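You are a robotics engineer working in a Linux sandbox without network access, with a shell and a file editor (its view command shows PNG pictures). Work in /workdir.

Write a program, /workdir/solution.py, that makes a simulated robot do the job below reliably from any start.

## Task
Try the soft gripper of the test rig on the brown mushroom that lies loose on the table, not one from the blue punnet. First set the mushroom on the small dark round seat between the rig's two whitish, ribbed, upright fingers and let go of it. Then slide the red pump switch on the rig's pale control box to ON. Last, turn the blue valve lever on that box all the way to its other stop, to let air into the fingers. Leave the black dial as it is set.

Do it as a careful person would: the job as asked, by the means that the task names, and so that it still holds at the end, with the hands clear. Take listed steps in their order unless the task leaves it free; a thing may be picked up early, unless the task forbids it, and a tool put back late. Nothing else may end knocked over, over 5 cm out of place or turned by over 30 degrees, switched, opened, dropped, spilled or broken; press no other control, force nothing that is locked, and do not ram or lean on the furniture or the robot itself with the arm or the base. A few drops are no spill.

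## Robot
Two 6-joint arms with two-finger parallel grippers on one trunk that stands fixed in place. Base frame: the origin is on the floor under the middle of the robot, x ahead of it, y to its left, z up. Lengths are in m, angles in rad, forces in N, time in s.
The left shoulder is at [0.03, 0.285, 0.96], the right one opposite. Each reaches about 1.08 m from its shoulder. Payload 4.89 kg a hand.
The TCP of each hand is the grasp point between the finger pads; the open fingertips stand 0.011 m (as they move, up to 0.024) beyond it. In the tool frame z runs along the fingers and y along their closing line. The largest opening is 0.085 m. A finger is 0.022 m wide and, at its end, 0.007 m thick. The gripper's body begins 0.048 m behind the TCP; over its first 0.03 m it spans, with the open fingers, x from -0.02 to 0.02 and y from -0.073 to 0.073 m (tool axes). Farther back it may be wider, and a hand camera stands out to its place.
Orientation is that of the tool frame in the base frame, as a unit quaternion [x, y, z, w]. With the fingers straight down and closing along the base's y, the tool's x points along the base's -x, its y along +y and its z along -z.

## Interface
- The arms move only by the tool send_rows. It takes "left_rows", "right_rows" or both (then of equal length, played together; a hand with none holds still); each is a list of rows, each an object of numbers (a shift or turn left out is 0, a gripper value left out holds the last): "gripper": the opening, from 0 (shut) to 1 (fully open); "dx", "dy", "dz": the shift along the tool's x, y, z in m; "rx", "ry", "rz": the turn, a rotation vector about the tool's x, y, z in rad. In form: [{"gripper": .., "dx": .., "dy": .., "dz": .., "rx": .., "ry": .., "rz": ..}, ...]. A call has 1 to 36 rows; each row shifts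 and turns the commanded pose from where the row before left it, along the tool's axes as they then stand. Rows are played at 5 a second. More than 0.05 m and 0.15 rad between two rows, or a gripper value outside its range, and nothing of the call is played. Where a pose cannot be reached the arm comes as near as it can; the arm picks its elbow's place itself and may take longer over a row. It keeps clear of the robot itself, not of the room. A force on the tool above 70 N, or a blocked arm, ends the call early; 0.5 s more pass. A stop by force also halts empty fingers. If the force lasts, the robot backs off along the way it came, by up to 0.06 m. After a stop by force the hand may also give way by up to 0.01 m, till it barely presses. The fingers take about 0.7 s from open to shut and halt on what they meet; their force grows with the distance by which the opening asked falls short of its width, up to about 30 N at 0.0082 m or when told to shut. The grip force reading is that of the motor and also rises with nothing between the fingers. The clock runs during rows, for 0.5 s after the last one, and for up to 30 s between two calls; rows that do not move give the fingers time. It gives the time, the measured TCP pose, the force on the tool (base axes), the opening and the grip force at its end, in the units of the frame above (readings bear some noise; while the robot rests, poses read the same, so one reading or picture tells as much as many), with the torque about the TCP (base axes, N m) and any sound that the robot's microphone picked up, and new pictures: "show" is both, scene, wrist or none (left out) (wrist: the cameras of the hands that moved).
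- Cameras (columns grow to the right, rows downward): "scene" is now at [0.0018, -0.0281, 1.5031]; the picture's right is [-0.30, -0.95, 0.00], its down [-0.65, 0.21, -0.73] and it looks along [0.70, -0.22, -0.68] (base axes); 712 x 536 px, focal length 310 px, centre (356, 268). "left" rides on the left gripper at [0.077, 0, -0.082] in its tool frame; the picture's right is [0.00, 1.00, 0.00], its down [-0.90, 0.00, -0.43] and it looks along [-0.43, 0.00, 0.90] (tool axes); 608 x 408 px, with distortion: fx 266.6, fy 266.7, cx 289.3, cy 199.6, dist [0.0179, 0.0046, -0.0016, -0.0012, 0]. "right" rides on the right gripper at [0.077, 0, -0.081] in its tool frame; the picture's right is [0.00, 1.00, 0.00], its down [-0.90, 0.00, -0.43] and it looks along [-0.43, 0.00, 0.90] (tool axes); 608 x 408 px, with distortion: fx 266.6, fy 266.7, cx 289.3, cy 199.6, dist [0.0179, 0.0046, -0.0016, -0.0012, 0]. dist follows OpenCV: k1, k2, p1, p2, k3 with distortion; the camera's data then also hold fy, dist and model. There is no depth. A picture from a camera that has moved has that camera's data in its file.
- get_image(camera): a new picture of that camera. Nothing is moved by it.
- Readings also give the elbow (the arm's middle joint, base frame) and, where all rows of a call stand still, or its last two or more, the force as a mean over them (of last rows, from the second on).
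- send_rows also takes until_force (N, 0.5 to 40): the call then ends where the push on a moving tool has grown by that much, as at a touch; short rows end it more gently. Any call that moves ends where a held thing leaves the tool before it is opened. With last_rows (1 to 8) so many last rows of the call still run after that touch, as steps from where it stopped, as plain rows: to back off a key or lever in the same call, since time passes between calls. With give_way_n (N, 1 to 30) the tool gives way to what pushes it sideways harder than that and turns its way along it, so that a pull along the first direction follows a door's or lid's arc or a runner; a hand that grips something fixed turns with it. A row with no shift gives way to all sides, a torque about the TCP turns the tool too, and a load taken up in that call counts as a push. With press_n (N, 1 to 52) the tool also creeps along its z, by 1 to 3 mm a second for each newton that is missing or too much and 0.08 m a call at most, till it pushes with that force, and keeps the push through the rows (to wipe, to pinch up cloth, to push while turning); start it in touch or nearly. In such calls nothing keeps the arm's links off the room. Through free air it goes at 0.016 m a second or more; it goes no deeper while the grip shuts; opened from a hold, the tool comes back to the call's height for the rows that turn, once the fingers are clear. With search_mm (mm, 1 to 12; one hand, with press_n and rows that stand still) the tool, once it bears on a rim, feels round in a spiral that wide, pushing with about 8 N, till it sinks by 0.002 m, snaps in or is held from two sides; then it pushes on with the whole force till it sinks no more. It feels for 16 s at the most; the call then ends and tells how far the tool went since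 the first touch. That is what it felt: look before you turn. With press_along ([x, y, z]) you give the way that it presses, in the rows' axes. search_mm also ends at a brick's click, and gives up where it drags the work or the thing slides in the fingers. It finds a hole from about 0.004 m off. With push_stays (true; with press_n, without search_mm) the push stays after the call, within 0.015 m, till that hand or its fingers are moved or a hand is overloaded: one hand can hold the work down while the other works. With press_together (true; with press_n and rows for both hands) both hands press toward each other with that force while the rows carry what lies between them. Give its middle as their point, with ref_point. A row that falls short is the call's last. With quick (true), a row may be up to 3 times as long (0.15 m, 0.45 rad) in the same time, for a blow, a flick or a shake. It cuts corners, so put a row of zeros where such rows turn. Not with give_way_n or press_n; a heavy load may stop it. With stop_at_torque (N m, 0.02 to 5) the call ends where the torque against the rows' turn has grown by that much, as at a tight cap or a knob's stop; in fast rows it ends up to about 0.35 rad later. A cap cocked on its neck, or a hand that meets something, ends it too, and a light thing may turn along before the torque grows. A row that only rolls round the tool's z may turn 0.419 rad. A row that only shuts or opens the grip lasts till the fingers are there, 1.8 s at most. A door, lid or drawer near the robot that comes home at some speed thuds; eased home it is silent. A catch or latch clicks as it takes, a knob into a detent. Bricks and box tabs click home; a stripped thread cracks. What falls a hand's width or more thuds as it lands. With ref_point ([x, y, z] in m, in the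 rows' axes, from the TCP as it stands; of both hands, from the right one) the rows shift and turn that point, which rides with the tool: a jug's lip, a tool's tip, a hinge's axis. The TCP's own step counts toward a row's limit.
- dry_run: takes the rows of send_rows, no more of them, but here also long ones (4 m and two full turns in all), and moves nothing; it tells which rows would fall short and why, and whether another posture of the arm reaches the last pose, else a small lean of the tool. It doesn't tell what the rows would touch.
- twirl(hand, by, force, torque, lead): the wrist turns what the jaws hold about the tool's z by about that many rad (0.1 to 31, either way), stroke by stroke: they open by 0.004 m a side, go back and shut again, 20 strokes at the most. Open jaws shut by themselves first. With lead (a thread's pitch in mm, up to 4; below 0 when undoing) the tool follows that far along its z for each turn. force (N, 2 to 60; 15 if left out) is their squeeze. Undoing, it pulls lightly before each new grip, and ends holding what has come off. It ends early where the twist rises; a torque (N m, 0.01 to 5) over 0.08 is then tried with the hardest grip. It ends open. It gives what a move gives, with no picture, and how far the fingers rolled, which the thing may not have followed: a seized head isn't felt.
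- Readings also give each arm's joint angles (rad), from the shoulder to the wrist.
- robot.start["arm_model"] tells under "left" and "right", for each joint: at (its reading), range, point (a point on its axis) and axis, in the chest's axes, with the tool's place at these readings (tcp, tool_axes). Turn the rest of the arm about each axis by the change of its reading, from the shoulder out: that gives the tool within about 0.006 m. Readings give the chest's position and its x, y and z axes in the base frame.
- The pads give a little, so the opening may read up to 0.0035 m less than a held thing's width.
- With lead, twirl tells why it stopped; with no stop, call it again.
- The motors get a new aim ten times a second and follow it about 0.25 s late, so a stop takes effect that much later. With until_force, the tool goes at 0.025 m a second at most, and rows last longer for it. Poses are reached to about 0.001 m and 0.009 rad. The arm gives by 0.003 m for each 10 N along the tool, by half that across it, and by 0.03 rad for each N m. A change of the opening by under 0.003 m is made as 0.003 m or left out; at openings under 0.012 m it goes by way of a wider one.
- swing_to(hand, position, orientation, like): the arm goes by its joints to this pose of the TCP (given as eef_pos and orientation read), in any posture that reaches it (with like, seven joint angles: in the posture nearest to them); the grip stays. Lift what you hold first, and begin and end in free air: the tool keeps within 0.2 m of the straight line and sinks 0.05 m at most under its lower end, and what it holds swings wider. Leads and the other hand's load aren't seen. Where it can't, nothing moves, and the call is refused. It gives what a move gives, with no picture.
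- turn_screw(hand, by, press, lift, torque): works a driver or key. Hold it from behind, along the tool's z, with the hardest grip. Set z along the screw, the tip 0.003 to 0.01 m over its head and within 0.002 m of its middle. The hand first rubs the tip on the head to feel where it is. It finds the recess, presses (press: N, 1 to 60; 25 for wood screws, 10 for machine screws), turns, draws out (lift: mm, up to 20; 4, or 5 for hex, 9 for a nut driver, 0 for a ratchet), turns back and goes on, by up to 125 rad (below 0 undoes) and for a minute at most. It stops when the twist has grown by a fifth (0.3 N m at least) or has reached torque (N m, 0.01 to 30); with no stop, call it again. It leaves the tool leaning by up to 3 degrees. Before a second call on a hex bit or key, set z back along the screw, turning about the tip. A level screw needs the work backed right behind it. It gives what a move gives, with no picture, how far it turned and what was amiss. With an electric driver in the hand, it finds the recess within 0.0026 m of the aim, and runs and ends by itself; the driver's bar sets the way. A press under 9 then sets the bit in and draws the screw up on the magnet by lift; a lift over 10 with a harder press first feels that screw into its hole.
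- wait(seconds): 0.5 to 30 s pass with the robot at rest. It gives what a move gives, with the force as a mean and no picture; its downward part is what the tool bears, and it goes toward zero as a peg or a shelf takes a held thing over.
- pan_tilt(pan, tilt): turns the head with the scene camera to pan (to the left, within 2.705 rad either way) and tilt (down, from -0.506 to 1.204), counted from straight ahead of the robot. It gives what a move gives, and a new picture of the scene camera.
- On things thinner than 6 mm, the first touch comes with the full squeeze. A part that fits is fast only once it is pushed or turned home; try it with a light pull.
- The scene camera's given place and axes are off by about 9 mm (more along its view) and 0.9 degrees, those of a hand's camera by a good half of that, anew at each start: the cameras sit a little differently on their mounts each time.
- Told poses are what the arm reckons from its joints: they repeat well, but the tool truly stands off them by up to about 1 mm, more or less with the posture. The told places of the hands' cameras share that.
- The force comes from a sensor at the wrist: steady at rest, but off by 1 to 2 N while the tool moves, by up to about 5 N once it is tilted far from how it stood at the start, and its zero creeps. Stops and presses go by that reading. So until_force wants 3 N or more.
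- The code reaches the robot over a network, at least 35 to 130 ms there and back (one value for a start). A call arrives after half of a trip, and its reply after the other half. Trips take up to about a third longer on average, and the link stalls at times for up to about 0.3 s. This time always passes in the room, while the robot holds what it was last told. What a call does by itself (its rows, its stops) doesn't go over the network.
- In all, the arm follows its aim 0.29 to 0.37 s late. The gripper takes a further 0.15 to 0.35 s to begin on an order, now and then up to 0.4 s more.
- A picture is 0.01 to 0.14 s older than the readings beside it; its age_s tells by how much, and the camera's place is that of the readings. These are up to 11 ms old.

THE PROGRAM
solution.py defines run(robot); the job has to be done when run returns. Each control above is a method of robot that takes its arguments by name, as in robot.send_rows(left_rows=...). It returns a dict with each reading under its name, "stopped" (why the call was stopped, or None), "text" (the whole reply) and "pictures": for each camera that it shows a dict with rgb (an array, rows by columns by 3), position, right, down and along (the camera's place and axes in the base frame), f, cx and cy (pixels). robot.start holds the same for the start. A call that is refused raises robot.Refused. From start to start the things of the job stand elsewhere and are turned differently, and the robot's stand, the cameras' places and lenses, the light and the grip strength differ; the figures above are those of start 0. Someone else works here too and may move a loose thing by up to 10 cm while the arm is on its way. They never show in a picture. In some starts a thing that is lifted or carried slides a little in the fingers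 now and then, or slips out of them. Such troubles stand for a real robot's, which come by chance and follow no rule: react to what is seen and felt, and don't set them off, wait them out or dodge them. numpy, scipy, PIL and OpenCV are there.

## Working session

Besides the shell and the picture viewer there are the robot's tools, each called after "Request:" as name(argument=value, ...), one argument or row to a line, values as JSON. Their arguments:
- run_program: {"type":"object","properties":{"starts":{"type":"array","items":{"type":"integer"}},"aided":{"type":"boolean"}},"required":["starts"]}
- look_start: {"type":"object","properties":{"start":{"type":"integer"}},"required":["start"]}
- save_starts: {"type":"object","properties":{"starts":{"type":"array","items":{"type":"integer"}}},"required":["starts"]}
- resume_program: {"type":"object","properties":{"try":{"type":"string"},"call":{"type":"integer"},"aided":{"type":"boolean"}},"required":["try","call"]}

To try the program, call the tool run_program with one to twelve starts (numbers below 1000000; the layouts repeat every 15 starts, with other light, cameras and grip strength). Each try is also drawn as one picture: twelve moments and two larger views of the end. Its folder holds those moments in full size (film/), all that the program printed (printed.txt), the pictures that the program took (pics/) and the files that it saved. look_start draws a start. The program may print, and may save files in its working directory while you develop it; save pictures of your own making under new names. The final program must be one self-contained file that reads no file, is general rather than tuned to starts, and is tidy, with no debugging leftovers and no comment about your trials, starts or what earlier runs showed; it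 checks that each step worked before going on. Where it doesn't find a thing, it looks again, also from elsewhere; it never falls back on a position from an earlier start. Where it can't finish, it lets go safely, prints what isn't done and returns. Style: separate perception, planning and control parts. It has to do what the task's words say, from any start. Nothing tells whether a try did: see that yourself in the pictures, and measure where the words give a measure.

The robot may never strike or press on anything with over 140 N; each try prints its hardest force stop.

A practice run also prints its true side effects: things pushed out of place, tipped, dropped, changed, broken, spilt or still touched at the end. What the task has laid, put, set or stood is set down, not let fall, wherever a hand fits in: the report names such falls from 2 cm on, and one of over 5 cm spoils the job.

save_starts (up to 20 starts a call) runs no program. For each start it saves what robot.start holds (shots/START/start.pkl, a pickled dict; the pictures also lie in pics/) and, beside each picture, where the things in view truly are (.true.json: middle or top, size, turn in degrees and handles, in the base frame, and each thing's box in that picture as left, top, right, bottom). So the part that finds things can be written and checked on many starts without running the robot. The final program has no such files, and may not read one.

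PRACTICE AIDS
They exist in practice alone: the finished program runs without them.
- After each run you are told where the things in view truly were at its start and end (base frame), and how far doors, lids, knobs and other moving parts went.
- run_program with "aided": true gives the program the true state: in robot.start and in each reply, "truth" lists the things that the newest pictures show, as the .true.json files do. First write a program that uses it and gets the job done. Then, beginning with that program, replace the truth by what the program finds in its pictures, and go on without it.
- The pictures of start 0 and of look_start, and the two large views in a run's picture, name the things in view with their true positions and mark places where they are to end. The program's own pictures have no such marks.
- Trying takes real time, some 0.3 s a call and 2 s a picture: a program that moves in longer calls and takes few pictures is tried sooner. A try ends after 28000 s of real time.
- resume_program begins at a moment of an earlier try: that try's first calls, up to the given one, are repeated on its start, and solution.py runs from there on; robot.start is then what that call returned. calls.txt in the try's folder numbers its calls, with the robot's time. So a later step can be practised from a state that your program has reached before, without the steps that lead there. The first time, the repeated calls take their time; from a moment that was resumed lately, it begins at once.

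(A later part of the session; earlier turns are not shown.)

```bash
cd /workdir; cat dev/p0_head.py dev/p3_ctrl.py
```

```text
"""Try the soft-finger rig on the loose mushroom: seat it, switch the pump on, open the valve.

Parts: shapes (what the things look like), perception (pictures -> places),
planning (places -> paths), control (paths -> robot calls) and the job itself.

The rig frame has its origin on the table under the seat, x towards the control
box, y to the left and z up. Lengths are in m, angles in rad, forces in N.
"""
import contextlib
import copy
import itertools
from dataclasses import dataclass

import cv2
import numpy as np
from scipy import ndimage
from scipy.optimize import least_squares
from scipy.spatial.transform import Rotation


class Failure(Exception):
    """A step could not be done."""


# ======================================================================
# Shapes
# ======================================================================

UP = np.array([0.0, 0.0, 1.0])
BENCH_HEIGHT = 0.80

SEAT_TOP, SEAT_RADIUS = 0.0545, 0.017
PANEL_TOP = 0.088
SWITCH_OFF, SWITCH_TRAVEL = np.array([0.162, 0.078]), 0.016
SWITCH_HALF, SWITCH_TOP = np.array([0.0065, 0.0087]), 0.105
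DIAL, DIAL_TOP = np.array([0.168, 0.005]), 0.1095
VALVE_PIVOT, VALVE_TOP = np.array([0.178, -0.070]), 0.113
VALVE_VENT, VALVE_FILL = np.radians(130.0), np.radians(230.0)
LEVER_LENGTH, LEVER_HALF_WIDTH = 0.039, 0.0043

CAP_RADIUS, CAP_HALF_HEIGHT, CAP_CENTRE = 0.0238, 0.0157, 0.0228
STEM_RADIUS = 0.009
LYING_TILT = np.radians(52.0)

# Boxes (x0, x1, y0, y1, z0, z1) round what is bolted to the bench, in the rig frame.
FIXTURES = {
    "table": (-3.0, 3.0, -3.0, 3.0, -0.2, 0.0),
    "wall": (1.03, 1.5, -3.0, 3.0, 0.0, 2.0),
    "mats": (-0.070, 0.350, 0.180, 1.000, 0.0, 0.010),
    "plate": (-0.060, 0.245, -0.115, 0.115, 0.0, 0.009),
    "bar": (-0.020, 0.020, -0.069, 0.069, 0.0, 0.028),
    "seat": (-0.017, 0.017, -0.017, 0.017, 0.0, SEAT_TOP),
    "left finger": (-0.011, 0.011, 0.038, 0.056, 0.0, 0.121),
    "right finger": (-0.011, 0.011, -0.056, -0.038, 0.0, 0.121),
    "hose at the bar": (0.020, 0.058, -0.032, -0.016, 0.0, 0.028),
    "hose bend": (0.055, 0.085, -0.066, -0.026, 0.0, 0.030),
    "hose at the box": (0.080, 0.120, -0.078, -0.055, 0.0, 0.035),
    "box": (0.118, 0.238, -0.110, 0.110, 0.0, PANEL_TOP),
    "switch": (0.155, 0.185, 0.070, 0.086, 0.0, SWITCH_TOP),
    "dial": (0.152, 0.184, -0.011, 0.021, 0.0, DIAL_TOP),
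    "valve": (0.143, 0.190, -0.100, -0.040, 0.0, VALVE_TOP),
    "valve hub": (0.171, 0.187, -0.077, -0.063, 0.0, 0.103),
    "gauge": (0.211, 0.238, 0.011, 0.069, 0.0, 0.157),
    "display": (0.218, 0.238, -0.101, -0.021, 0.0, 0.148),
    "socket": (0.200, 0.260, -0.276, -0.175, 0.0, 0.163),
    "plug": (0.175, 0.200, -0.246, -0.204, 0.0, 0.135),
    "cord": (0.070, 0.200, -0.250, -0.110, 0.0, 0.090),
    "tester foot": (-0.280, -0.062, -0.252, -0.108, 0.0, 0.035),
    "tester frame": (-0.228, -0.085, -0.202, -0.158, 0.0, 0.345),
    "tester head": (-0.157, -0.074, -0.214, -0.146, 0.207, 0.289),
    "tester gauge": (-0.233, -0.196, -0.215, -0.145, 0.165, 0.302),
    "tester lever": (-0.135, -0.072, -0.255, -0.210, 0.22, 0.418),
}


def unit(v):
    return v / np.linalg.norm(v, axis=-1, keepdims=True)


def level(angle):
    """Horizontal unit vector(s) at this heading."""
    angle = np.asarray(angle, float)
    return np.stack([np.cos(angle), np.sin(angle), np.zeros_like(angle)], axis=-1)


def circle(count):
    return level(np.arange(count) * 2 * np.pi / count)


def turned(rotvec):
    return Rotation.from_rotvec(rotvec).as_matrix()


def wrapped(angle):
    return (angle + np.pi) % (2 * np.pi) - np.pi


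@dataclass
class Frame:
    """A rigid frame: its origin and its axes (columns) in the parent frame."""
    origin: np.ndarray
    axes: np.ndarray

    @classmethod
    def upright(cls, origin, heading):
        return cls(np.array(origin, float), turned(UP * heading))

    @property
    def heading(self):
        return float(np.arctan2(self.axes[1, 0], self.axes[0, 0]))

    def out(self, points):
        return np.asarray(points, float) @ self.axes.T + self.origin

    def into(self, points):
        return (np.asarray(points, float) - self.origin) @ self.axes


FULL_OPENING = 0.085
PAD_HALF_WIDTH, PAD_THICKNESS, PAD_LENGTH = 0.0108, 0.0069, 0.0375
HAND_CAMERA = np.array([0.077, 0.0, -0.082])


def tip_reach(opening):
    """How far the fingertips stand beyond the TCP; they swing forward as they shut."""
    return np.sqrt(0.0575 ** 2 - (opening / 2 - 0.0057) ** 2) - 0.0336


def hand_balls(opening):
    """Balls (x, y, z, radius) that cover the gripper and its camera, in the tool frame."""
    tip, half = tip_reach(opening), opening / 2
    balls = [(0, 0, -0.100, 0.042), (0, 0, -0.135, 0.044), (0.045, 0, -0.110, 0.025),
             (0.082, 0.012, -0.095, 0.028), (0.082, -0.012, -0.095, 0.028)]
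    for side in (-1, 1):
        for x in (-0.007, 0.0, 0.007):
            balls += [(x, side * (half + 0.0037), tip - back, 0.0045) for back in (0.004, 0.011)]
        for x in (-0.005, 0.005):
            balls += [(x, side * (half + 0.006), tip - back, 0.008) for back in (0.020, 0.031)]
        for x in (-0.008, 0.008):
            balls += [(x, side * (half + 0.009), tip - 0.046, 0.013),
                      (x, side * (half / 2 + 0.012), tip / 2 - 0.061, 0.014)]
        balls += [(0, side * (half + 0.024), tip - 0.052, 0.012),
                  (0, side * (half * 0.8 + 0.030), tip - 0.072, 0.013),
                  (0, side * (half * 0.6 + 0.034), tip - 0.095, 0.015)]
    return np.array(balls)


@dataclass
class Part:
    """A convex body that stands out in one colour channel; `shown` picks usable points of its outline."""
    corners: np.ndarray
    channel: str
    shown: object = None


def block(xs, ys, zs):
    return np.array(list(itertools.product(xs, ys, zs)), float)


def rounded_block(xs, ys, zs, chamfer=0.0012):
    spans, inset = np.array([xs, ys, zs], float), np.array([chamfer, -chamfer])
    return np.vstack([block(*(spans + np.outer(1 - keep, inset))) for keep in np.eye(3)])


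def drum(centre, radius, zs):
    rim = np.r_[centre, 0.0] + radius * circle(36)
    return np.vstack([rim + z * UP for z in zs])


def pad_part(side):
    """A pad of the open gripper; its own camera sees the tip and the far inner edge against the room."""
    half, tip = FULL_OPENING / 2, tip_reach(FULL_OPENING)
    ys = side * half, side * (half + PAD_THICKNESS)
    pad = [block((inset - PAD_HALF_WIDTH, PAD_HALF_WIDTH - inset), ys, (tip - PAD_LENGTH, tip - back))
           for inset, back in ((0.0, 0.004), (0.0012, 0.0012), (0.004, 0.0))]
    return Part(np.vstack(pad), "dark", lambda p: (p[:, 2] > tip - 0.007)
                | ((p[:, 0] < -0.01) & (p[:, 2] > tip - 0.034) & (np.abs(p[:, 1]) < half + 0.001)))


PADS = [pad_part(-1), pad_part(1)]
RIG_PARTS = [
    Part(drum((0.0, 0.0), SEAT_RADIUS, (SEAT_TOP - 0.0025, SEAT_TOP + 0.0005)), "dark"),
    Part(np.vstack([drum(DIAL, 0.0168, (PANEL_TOP, PANEL_TOP + 0.003)), drum(DIAL, 0.0132, [DIAL_TOP])]), "dark"),
    Part(block((-0.0592, 0.245), (-0.1136, 0.1136), (0.0, 0.0085)), "blue", lambda p: p[:, 0] < 0.11),
]
SWITCH = Part(rounded_block(*np.outer(SWITCH_HALF, (-1, 1)), (PANEL_TOP, SWITCH_TOP)), "red")
LEVER = Part(rounded_block((0.0, LEVER_LENGTH), (-LEVER_HALF_WIDTH, LEVER_HALF_WIDTH), (0.095, VALVE_TOP)), "blue",
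             lambda p: p[:, 0] > 0.016)
CAP = Part(np.vstack([drum((0.0, 0.0), CAP_RADIUS * np.cos(a), [CAP_HALF_HEIGHT * np.sin(a)])
                      for a in np.linspace(-1.5, 1.5, 17)]), "red")


def switch_frame(rig, travel):
    return Frame(rig.out([SWITCH_OFF[0] + travel, SWITCH_OFF[1], 0.0]), rig.axes)


def lever_frame(rig, angle):
    return Frame.upright(rig.out([*VALVE_PIVOT, 0.0]), rig.heading + angle)


def ground_under(point, rig, margin=0.0):
    """The height over the table of the nearest fixture under a point."""
    x, y, z = rig.into(point)
    return max([z1 for x0, x1, y0, y1, _, z1 in FIXTURES.values()
                if x0 - margin < x < x1 + margin and y0 - margin < y < y1 + margin and z1 < z], default=0.0)


@dataclass
class Mushroom:
    """The middle of the cap, and the direction from the stem to the cap."""
    centre: np.ndarray
    axis: np.ndarray

    @property
    def frame(self):
        across = unit(np.cross(self.axis, np.eye(3)[np.abs(self.axis).argmin()]))
        return Frame(self.centre, np.c_[across, np.cross(self.axis, across), self.axis])

    @property
    def stands(self):
        return abs(self.axis[2]) > 0.9

    def extent(self, directions):
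        """How far the mushroom reaches from the middle of its cap in these directions."""
        along = directions @ self.axis
        across = np.sqrt(np.maximum(1 - along ** 2, 0))
        return np.maximum(np.hypot(CAP_RADIUS * across, CAP_HALF_HEIGHT * along),
                          STEM_RADIUS * across - CAP_CENTRE * along)

    def into(self, frame):
        return Mushroom(frame.into(self.centre), self.axis @ frame.axes)

    def out_of(self, frame):
        return Mushroom(frame.out(self.centre), frame.axes @ self.axis)

# ======================================================================
# Control
# ======================================================================

ROW_KEYS = ("dx", "dy", "dz", "rx", "ry", "rz")
ROWS_PER_CALL = 36


def paced(corners, speed):
    """One pose per row along a polyline, easing into and out of `speed` (m/s)."""
    corners = np.array(corners)
    legs = np.diff(corners, axis=0)
    stride = speed / 5
    cost = np.maximum(np.linalg.norm(legs[:, :3], axis=1) / stride,
                      np.abs(legs[:, 3:]).sum(axis=1) / min(0.13, 4 * stride))
    marks = np.r_[0.0, np.cumsum(cost + 1e-9)]
    count = int(np.ceil(marks[-1])) + 2
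    shares = np.minimum(np.minimum(np.arange(1, count + 1), np.arange(count, 0, -1)), 3)
    stops = np.r_[0.0, np.cumsum(shares)] * marks[-1] / shares.sum()
    return np.stack([np.interp(stops, marks, column) for column in corners.T], axis=1)


def rows_through(poses):
    """The tool-frame steps that lead through these poses."""
    axes = pose_axes(poses)
    rows = []
    for k in range(len(poses) - 1):
        shift = (poses[k + 1, :3] - poses[k, :3]) @ axes[k]
        turn = Rotation.from_matrix(axes[k].T @ axes[k + 1]).as_rotvec()
        rows.append(dict(zip(ROW_KEYS, map(float, np.r_[shift, turn]))))
    return rows


class Hand:
    """Moves one arm and its gripper, and keeps its newest readings."""

    def __init__(self, robot, name, readings):
        self.robot, self.name, self.readings = robot, name, readings
        self.arm = Arm(name, robot.start)
        self.mount, self.calibrated = np.zeros(6), False

    def reading(self, key):
        return np.array(self.readings[f"{self.name}_{key}"], float)

    @property
    def tool(self):
        return Frame(self.reading("eef_pos"), Rotation.from_quat(self.reading("orientation")).as_matrix())

    @property
    def pose(self):
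        return self.arm.pose_of(self.tool, self.reading("joint angles"))

    @property
    def opening(self):
        return float(np.clip(self.reading("gripper_width"), 0.0, FULL_OPENING))

    def play(self, rows, **options):
        """Send rows; returns why they were stopped, or None."""
        for first in range(0, len(rows), ROWS_PER_CALL):
            reply = self.robot.send_rows(**{f"{self.name}_rows": rows[first:first + ROWS_PER_CALL]}, **options)
            self.readings.update(reply)
            if reply["stopped"]:
                return reply["stopped"]
        return None

    def follow(self, corners, speed=0.2, **options):
        return self.play(rows_through(paced([self.pose, *corners], speed)), **options)

    def move(self, corners, speed=0.2, **options):
        """Follow a path that has to be completed."""
        if not corners:
            raise Failure(f"the {self.name} hand has no free way")
        stopped = self.follow(corners, speed, **options)
        if stopped or np.linalg.norm((self.pose - corners[-1]) * POSE_WEIGHTS) > 0.01:
            raise Failure(f"the {self.name} hand did not get there ({stopped or 'out of reach'})")

    def set_opening(self, opening):
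        self.play([{"gripper": float(np.clip(opening / FULL_OPENING, 0.0, 1.0))}] * 3)

    def grip_gently(self, width):
        """Shut on a soft thing of about this width, no tighter than it takes to feel it.

        The gripper makes no small moves, so each finer step comes from a wider opening.
        """
        for opening in width + np.arange(0.0006, -0.006, -0.0004):
            self.set_opening(opening + 0.0035)
            self.set_opening(opening)
            if self.reading("grip_force") + self.mean_grip(1) > 0.7 and self.mean_grip(3) > 0.5:
                return
        self.set_opening(WORK_OPENING)
        raise Failure("the fingers met nothing")

    def mean_grip(self, count):
        forces = []
        for _ in range(count):
            self.rest()
            forces.append(self.reading("grip_force"))
        return np.mean(forces)

    def grips(self):
        return self.mean_grip(4) > 0.25

    def draw_back(self):
        self.follow([shifted(self.pose, HOVER * way_back(self.tool.axes))], 0.06)

    def rest(self):
        self.readings.update(self.robot.wait(seconds=0.5))

    def picture(self):
        self.rest()
        data, tool = self.robot.get_image(camera=self.name)["pictures"][self.name], self.tool
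        return Picture(data, self.mount, tool, finger_balls(tool, self.opening))

    def balls(self):
        """Balls that cover this arm as it stands."""
        centres, radii = self.arm.link_balls(self.arm.solve(self.pose[None])[2])
        gripper = self.tool.out([(0, 0, -0.02), (0.03, 0, -0.09)])
        return np.vstack([np.c_[centres[0], radii], np.c_[gripper, [0.08, 0.095]]])
```

```bash
cd /workdir; cat dev/p1_see.py
```

```text
# ======================================================================
# Perception
# ======================================================================
# A mount is how far a camera really sits off its told place: a shift and a turn in its own axes.

MOUNT_SPREAD = np.array([0.003, 0.003, 0.006, 0.006, 0.006, 0.006])
LEAST_EDGE = {"dark": 0.008, "red": 0.012, "blue": 0.02}


def sight_blocked(eye, points, rig=None, balls=()):
    """Which points are hidden from `eye` by a ball, or by a fixture that they are not part of."""
    points = np.atleast_2d(points)
    hidden = np.zeros(len(points), bool)
    rays = points - eye
    if len(balls):
        offsets = balls[:, :3] - eye
        share = np.clip(rays @ offsets.T / np.sum(rays ** 2, axis=1)[:, None], 0, 1)
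        hidden |= np.any(np.linalg.norm(share[..., None] * rays[:, None] - offsets, axis=2) < balls[:, 3], axis=1)
    if rig is not None:
        boxes = np.array(list(FIXTURES.values())).reshape(-1, 3, 2)
        eye, points = rig.into(eye), rig.into(points)
        cuts = (boxes - eye[:, None]) / (points - eye + 1e-12)[:, None, :, None]
        enter, leave = cuts.min(axis=3).max(axis=2), cuts.max(axis=3).min(axis=2)
        own = np.all((points[:, None] > boxes[..., 0] - 0.002) & (points[:, None] < boxes[..., 1] + 0.002), axis=2)
        hidden |= np.any((enter < leave) & (enter < 1) & (leave > 0) & ~own, axis=1)
    return hidden


def finger_balls(tool, opening):
    """The parts of a gripper that stand in its camera's view, in the base frame."""
    balls = hand_balls(opening)
    balls = balls[balls[:, 0] < 0.03]
    return np.c_[tool.out(balls[:, :3]), balls[:, 3] + 0.0015]


class Picture:
    """One picture with its camera, split into the colour channels that the things stand out in."""

    def __init__(self, data, mount=np.zeros(6), tool=None, in_view=np.zeros((0, 4))):
        self.told = Frame(np.array(data["position"], float), np.c_[data["right"], data["down"], data["along"]])
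        self.focal = np.array([data["f"], data.get("fy", data["f"])])
        self.centre = np.array([data["cx"], data["cy"]])
        self.distortion = np.array(data.get("dist", np.zeros(5)), float)
        self.mount, self.tool, self.in_view = mount, tool, in_view
        rgb = cv2.GaussianBlur(np.asarray(data["rgb"], np.float32), (0, 0), 0.7)
        log = np.log(rgb + 10)
        self.size = np.array(rgb.shape[1::-1])
        self.channels = {"dark": -rgb.mean(axis=2) / 255, "dim": -log.mean(axis=2), "light": log.mean(axis=2),
                         "red": log[..., 0] - log[..., 1], "blue": log[..., 2] - log[..., 0],
                         "green": 2 * log[..., 1] - log[..., 0] - log[..., 2]}

    def camera(self, mount=None):
        mount = self.mount if mount is None else mount
        return Frame(self.told.out(mount[:3]), self.told.axes @ turned(mount[3:]))

    def project(self, points, mount=None):
        local = self.camera(mount).into(points)
        x, y = np.moveaxis(np.clip(local[..., :2] / np.maximum(local[..., 2:], 1e-6), -3, 3), -1, 0)
        k1, k2, p1, p2, k3 = self.distortion
        r2 = x * x + y * y
        gain = 1 + np.polyval([k3, k2, k1, 0], np.minimum(r2, 2.5))
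        bent = [x * gain + 2 * p1 * x * y + p2 * (r2 + 2 * x * x), y * gain + 2 * p2 * x * y + p1 * (r2 + 2 * y * y)]
        return np.stack(bent, axis=-1) * self.focal + self.centre

    def holds(self, pixels, border=4):
        return np.all((pixels > border) & (pixels < self.size - 1 - border), axis=-1)

    def shows(self, points, rig=None):
        return self.holds(self.project(points)) & ~sight_blocked(self.camera().origin, points, rig, self.in_view)

    def sample(self, channel, pixels):
        return ndimage.map_coordinates(self.channels[channel], [pixels[..., 1], pixels[..., 0]], order=1, mode="nearest")

    def at(self, channel, points):
        return self.sample(channel, self.project(points))

    def edges(self, channel, pixels, normals, reach):
        """Along each normal, the nearby place where the channel falls most, and whether it is an edge."""
        steps = np.arange(-reach - 1, reach + 1.25, 0.5)
        lines = pixels[:, None] + steps[:, None] * normals[:, None]
        along = (normals @ [[0, 1], [-1, 0]])[:, None]
        profile = np.mean([self.sample(channel, lines + k * along) for k in (-1.5, 0, 1.5)], axis=0)
        fall = -2 * ndimage.gaussian_filter1d(profile, 1.5, axis=1, order=1, mode="nearest")
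        best = np.argmax((fall * np.exp(-0.5 * (steps / (reach + 1)) ** 2))[:, 1:-1], axis=1) + 1
        before, peak, after = (fall[np.arange(len(best)), best + k] for k in (-1, 0, 1))
        offset = steps[best] + 0.25 * np.clip((after - before) / np.maximum(2 * peak - before - after, 1e-9), -2, 2)
        return pixels + offset[:, None] * normals, (peak > LEAST_EDGE[channel]) & (np.abs(offset) < reach)


def outline(picture, part, frame, mount, spacing=3.0):
    """Points round a part's outline (in its own frame), with their outward normals in the picture."""
    pixels = picture.project(frame.out(part.corners), mount)
    hull = cv2.convexHull(pixels.astype(np.float32), returnPoints=False)[:, 0]
    ring = np.r_[hull, hull[0]]
    sides = np.diff(pixels[ring], axis=0) + 1e-9
    marks = np.r_[0.0, np.cumsum(np.linalg.norm(sides, axis=1))]
    stops = np.linspace(0, marks[-1], int(np.clip(marks[-1] / spacing, 8, 120)), endpoint=False)
    points = np.stack([np.interp(stops, marks, column) for column in part.corners[ring].T], axis=1)
    normals = unit(sides[np.searchsorted(marks, stops, side="right") - 1]) @ [[0, -1], [1, 0]]
    keep = part.shown(points) if part.shown else np.ones(len(points), bool)
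    return points[keep], normals[keep]


def fit_outlines(sightings, guess, priors, reaches, rig=None):
    """Adjust numbers until the outlines of parts lie on the edges in pictures.

    A sighting is (picture, parts, locate), where locate(numbers) gives the parts' frame and
    the camera's mount. Returns the numbers, and for each sighting the share of its visible
    outline that lies on an edge.
    """
    numbers = np.array(guess, float)
    for reach in reaches:
        matches = []
        for picture, parts, locate in sightings:
            frame, mount = locate(numbers)
            pieces = []
            for part in parts:
                points, normals = outline(picture, part, frame, mount)
                world = frame.out(points)
                keep = picture.holds(picture.project(world, mount))
                if frame is not picture.tool:
                    keep &= ~sight_blocked(picture.camera(mount).origin, world, rig, picture.in_view)
                targets, found = picture.edges(part.channel, picture.project(world[keep], mount), normals[keep], reach)
                pieces.append((points[keep], normals[keep], targets, found))
            matches.append([np.concatenate(column) for column in zip(*pieces)])

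        def misses(values):
            result = []
            for (picture, _, locate), (points, normals, targets, found) in zip(sightings, matches):
                frame, mount = locate(values)
                result.append(np.sum((picture.project(frame.out(points), mount) - targets) * normals, axis=1)[found])
            return result

        def residuals(values):
            miss, scale = np.concatenate(misses(values)), reach / 4
            return np.r_[np.sign(miss) * np.sqrt(np.log1p((miss / scale) ** 2)), priors(values)]

        numbers = least_squares(residuals, numbers, x_scale="jac", max_nfev=15).x
    return numbers, [np.sum(np.exp(-(miss / 2) ** 2)) / max(len(match[0]), 15)
                     for miss, match in zip(misses(numbers), matches)]


def guess_mount(pictures):
    """A hand camera's mount, from where its open fingers stand in its pictures."""
    side, depth = np.arange(-0.012, 0.0121, 0.001), np.arange(-0.02, 0.0201, 0.002)
    shifts, score = block(side, side, depth), 0.0
    for picture in pictures:
        points, normals = map(np.concatenate, zip(*(outline(picture, p, picture.tool, np.zeros(6), 6.0) for p in PADS)))
        slope = np.stack(np.gradient(cv2.GaussianBlur(picture.channels["light"], (0, 0), 2.0))[::-1], axis=-1)
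        slope /= np.linalg.norm(slope, axis=2, keepdims=True) + 0.03
        pixels = picture.project(picture.tool.out(points) - (shifts @ picture.told.axes.T)[:, None], np.zeros(6))
        columns, rows = np.moveaxis(np.clip(np.round(pixels), 0, picture.size - 1).astype(int), -1, 0)
        score = score + (np.sum(slope[rows, columns] * normals, axis=2) * picture.holds(pixels)).sum(axis=1)
    sightings = [(p, PADS, lambda mount, p=p: (p.tool, mount)) for p in pictures]
    return fit_outlines(sightings, np.r_[shifts[score.argmax()], 0, 0, 0], lambda m: 2 * m / MOUNT_SPREAD, (5, 3))[0]


def ground_grid(centre, half_size, cell):
    ticks = np.arange(-half_size, half_size, cell)
    return np.stack(np.meshgrid(ticks, ticks, [0.0], indexing="ij"), axis=-1)[:, :, 0] + centre


def disc(diameter):
    return cv2.getStructuringElement(cv2.MORPH_ELLIPSE, (int(diameter) | 1,) * 2)


# Spots that together give the rig away: place, channel, largest size, clear contrast, weight.
RIG_SPOTS = [
    ((0.165, 0.078, 0.097), "red", 0.05, 0.30, 2.0),
    ((0.171, -0.063, 0.101), "blue", 0.06, 0.25, 1.5),
    ((0.168, 0.005, 0.098), "dim", 0.06, 0.70, 1.0),
    ((0.000, 0.000, 0.052), "dim", 0.06, 0.40, 1.0),
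    ((0.070, -0.045, 0.021), "blue", 0.03, 0.12, 0.5),
    ((0.000, 0.050, 0.035), "light", 0.07, 0.25, 0.5),
    ((0.000, -0.050, 0.035), "light", 0.07, 0.25, 0.5),
]


def search_rig(picture, centre, half_size, headings, cell=0.004):
    """The place and heading at which the rig's coloured spots match best, and how well (0 to 1)."""
    grid = ground_grid(centre, half_size + 0.2, cell)
    maps = []
    for place, channel, size, contrast, weight in RIG_SPOTS:
        pixels = picture.project(grid + place[2] * UP)
        spots = cv2.morphologyEx(picture.sample(channel, pixels), cv2.MORPH_TOPHAT, disc(size / cell))
        maps.append(weight * np.tanh(cv2.GaussianBlur(spots * picture.holds(pixels), (0, 0), 0.005 / cell) / contrast))
    rim, best = int(0.2 / cell), (-1.0, None)
    inner = len(grid) - 2 * rim
    for heading in headings:
        starts = rim + np.round(Frame.upright([0, 0, 0], heading).out([s[0] for s in RIG_SPOTS]) / cell).astype(int)
        score = sum(m[i:i + inner, j:j + inner] for m, (i, j, _) in zip(maps, starts))
        i, j = np.unravel_index(score.argmax(), score.shape)
        if score[i, j] > best[0]:
            best = score[i, j], Frame.upright(grid[i + rim, j + rim], heading)
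    return best[1], best[0] / sum(s[4] for s in RIG_SPOTS)


def read_control(picture, rig, part, frame_at, settings):
    """The setting at which a moving part's outline matches best, and how well."""
    def contrast(setting):
        frame = frame_at(rig, setting)
        points, normals = outline(picture, part, frame, picture.mount)
        pixels = picture.project(frame.out(points))
        return np.mean(picture.sample(part.channel, pixels - 3 * normals)
                       - picture.sample(part.channel, pixels + 3 * normals))

    guess = max(settings, key=contrast)
    numbers, shares = fit_outlines([(picture, [part], lambda n: (frame_at(rig, n[0]), picture.mount))], [guess],
                                   lambda n: (n - guess) / np.ptp(settings), (5, 3), rig)
    return numbers[0], shares[0]


def read_switch(picture, rig):
    return read_control(picture, rig, SWITCH, switch_frame, np.linspace(0.0, SWITCH_TRAVEL, 17))


def read_valve(picture, rig):
    return read_control(picture, rig, LEVER, lever_frame, np.linspace(VALVE_VENT, VALVE_FILL, 41))


def rig_from(numbers):
    return Frame.upright(numbers[:3], numbers[3])


def lock_on_rig(pictures, rough):
    """The rig's place whose outlines match best, out of fits begun at several headings."""
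    headings = rough.heading + np.radians(np.arange(-12.0, 12.1))
    spotted = [search_rig(p, rough.origin, 0.08, headings, 0.002) for p in pictures]
    dial = max(spotted, key=lambda found: found[1])[0].out([*DIAL, 0.0])
    guesses = [np.r_[dial - turned(heading * UP) @ [*DIAL, 0.0], heading] for heading in headings[::3]]
    sightings = [(p, [part], lambda n, p=p: (rig_from(n), p.mount)) for p in pictures for part in RIG_PARTS]
    fits = [fit_outlines(sightings, guess, lambda n, guess=guess: (n - guess) / [0.02, 0.02, 0.005, 0.1], (12, 8, 5),
                         rig_from(guess)) for guess in guesses + [np.r_[rough.origin, rough.heading]]]
    return rig_from(max(fits, key=lambda fit: sum(fit[1]))[0])


def measure_rig(pictures, rough):
    """The rig's place and the hand camera's mount from close pictures, and how well most fixed parts match."""
    mount = guess_mount(pictures)
    for picture in pictures:
        picture.mount = mount
    rig = lock_on_rig(pictures, rough)
    travel, angle = (max((read(p, rig) for p in pictures), key=lambda r: r[1])[0] for read in (read_switch, read_valve))
    guess = np.r_[rig.origin, rig.heading, travel, angle, mount]
    sightings = [(p, [part], lambda n: (rig_from(n), n[6:])) for part in RIG_PARTS for p in pictures]
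    for p in pictures:
        sightings += [(p, [SWITCH], lambda n: (switch_frame(rig_from(n), n[4]), n[6:])),
                      (p, [LEVER], lambda n: (lever_frame(rig_from(n), n[5]), n[6:])),
                      (p, PADS, lambda n, tool=p.tool: (tool, n[6:]))]
    numbers, shares = fit_outlines(sightings, guess, lambda n: np.r_[(n - guess)[:6] / 0.05, 2 * n[6:] / MOUNT_SPREAD],
                                   (8, 5, 3, 3), rig)
    by_part = np.reshape(shares[:len(RIG_PARTS) * len(pictures)], (len(RIG_PARTS), -1))
    return rig_from(numbers), numbers[6:], np.median(by_part.mean(axis=1))


def round_spots(picture, channel, centre, half_size, least, cell=0.004):
    """Places where a thing of about a mushroom's size stands out all round, clearest first."""
    grid = ground_grid(centre, half_size + 0.05, cell)
    pixels = picture.project(grid)
    view = picture.sample(channel, pixels)
    fine, cap = cv2.GaussianBlur(view, (0, 0), 0.004 / cell), disc(1.8 * CAP_RADIUS / cell)
    middle = cv2.filter2D(fine, -1, cap / cap.sum())
    ring = np.round(0.042 / cell * circle(12)[:, :2]).astype(int)
    contrast = middle - np.sort([np.roll(fine, shift, axis=(0, 1)) for shift in ring], axis=0)[-3]
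    peaks = (contrast == ndimage.maximum_filter(contrast, int(0.05 / cell))) & (contrast > least)
    peaks &= picture.holds(pixels) & np.all(np.abs(grid - centre)[..., :2] < half_size, axis=-1)
    return grid[peaks][np.argsort(-contrast[peaks])]


def bench_spots(picture, rig, channel, least, height=CAP_CENTRE):
    """Round spots that lie in plain view on the part of the bench round the rig."""
    spots = round_spots(picture, channel, rig.out([-0.1, 0.35, height]), 0.72, least)
    x, y, _ = rig.into(spots).T
    spots = spots[(x > -0.41) & (x < 0.28) & (y > -0.35) & (y < 1.0)]
    boxes = np.array([box for box in FIXTURES.values() if box[5] > 0.04]).reshape(-1, 3, 2)
    local = rig.into(spots)[:, None]
    spots = spots[~np.all((local > boxes[..., 0]) & (local < boxes[..., 1]), axis=2).any(axis=1)]
    return spots[picture.shows(spots, rig)]


def brown_spots(picture, rig, height=CAP_CENTRE):
    """Where a loose mushroom may be: brown, redder and darker than what is round it, and not in anything blue."""
    rim, channels = circle(16), ("red", "blue", "light")
    found = []
    for spot in bench_spots(picture, rig, "red", 0.04, height):
        inside = np.vstack([spot + radius * rim for radius in (0.006, 0.012, 0.018)])
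        skin = inside[np.argsort(-picture.at("red", inside))[:len(rim)]]
        red, blue, light = (np.median(picture.at(channel, skin)) for channel in channels)
        ring = picture.project(spot + 0.045 * rim)
        ring = ring[picture.holds(ring)] if picture.holds(ring).any() else ring
        around = {channel: np.percentile(picture.sample(channel, ring), 85) for channel in channels}
        brown = 0.18 < red < -0.85 * blue
        if brown and red > around["red"] + 0.095 and light < around["light"] - 0.25 and around["blue"] < 0.4:
            found.append(spot)
    return found


def fruit_balls(picture, rig):
    """Balls round the green fruit that lie about, larger where they are seen from afar."""
    spots = bench_spots(picture, rig, "green", 0.25)
    return np.c_[spots, 0.034 + 0.025 * np.linalg.norm(spots - picture.camera().origin, axis=1)]


# How freely a fit may shift and turn the cap, along and about the base axes.
ANY_POSE = np.array([0.01, 0.01, 0.01, 0.15, 0.15, 0.15])
SAME_TILT = np.array([0.01, 0.01, 0.01, 0.005, 0.005, 0.4])
SAME_TILT_AND_HEIGHT = np.array([0.01, 0.01, 0.0002, 0.005, 0.005, 0.1])
GOOD_MATCH = 0.5


def fit_cap(pictures, guess, rig, freedom, reaches=(10, 5, 3)):
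    """The mushroom near `guess` whose cap matches the pictures best, and its poorest match."""
    start = guess.frame

    def frame(numbers):
        return Frame(start.origin + numbers[:3], turned(numbers[3:]) @ start.axes)

    sightings = [(p, [CAP], lambda n, p=p: (frame(n), p.mount)) for p in pictures]
    numbers, shares = fit_outlines(sightings, np.zeros(6), lambda n: n / freedom, reaches, rig)
    return Mushroom(frame(numbers).origin, frame(numbers).axes[:, 2]), min(shares)


def resting_mushroom(pictures, spots, rig):
    """The mushroom that shows as these spots, on its stem, its side or its cap, and how well it matches."""
    across = [np.eye(3) - np.outer(*[unit(spot - p.camera().origin)] * 2) for p, spot in zip(pictures, spots)]
    across[-1] += 1e-3 * np.eye(3)
    centre = np.linalg.solve(sum(across), sum(a @ spot for a, spot in zip(across, spots)))
    centre = fit_cap(pictures, Mushroom(centre, UP), rig, SAME_TILT, (20, 12))[0].centre
    lying = np.cos(LYING_TILT) * UP + np.sin(LYING_TILT) * circle(6)
    fits = [fit_cap(pictures, Mushroom(centre, axis), rig, SAME_TILT) for axis in (UP, *lying)]
    mushroom, match = max(fits, key=lambda fit: fit[1] + 0.08 * fit[0].stands)
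    leaning = fit_cap(pictures, mushroom, rig, ANY_POSE)
    if leaning[1] > match + 0.15:
        mushroom, match = leaning
    height = rig.into(mushroom.centre)[2] - ground_under(mushroom.centre, rig)
    if mushroom.stands and height < (CAP_HALF_HEIGHT + CAP_CENTRE) / 2:
        mushroom.axis = -mushroom.axis
    return mushroom, match


def cap_in_view(picture, mushroom, rig):
    return picture.shows(mushroom.frame.out(CAP_RADIUS * circle(12)), rig).mean() > 0.4


def on_seat(mushroom, rig):
    x, y, z = rig.into(mushroom.centre)
    return np.hypot(x, y) < 0.6 * SEAT_RADIUS and CAP_HALF_HEIGHT - 0.005 < z - SEAT_TOP < CAP_CENTRE + 0.005
```

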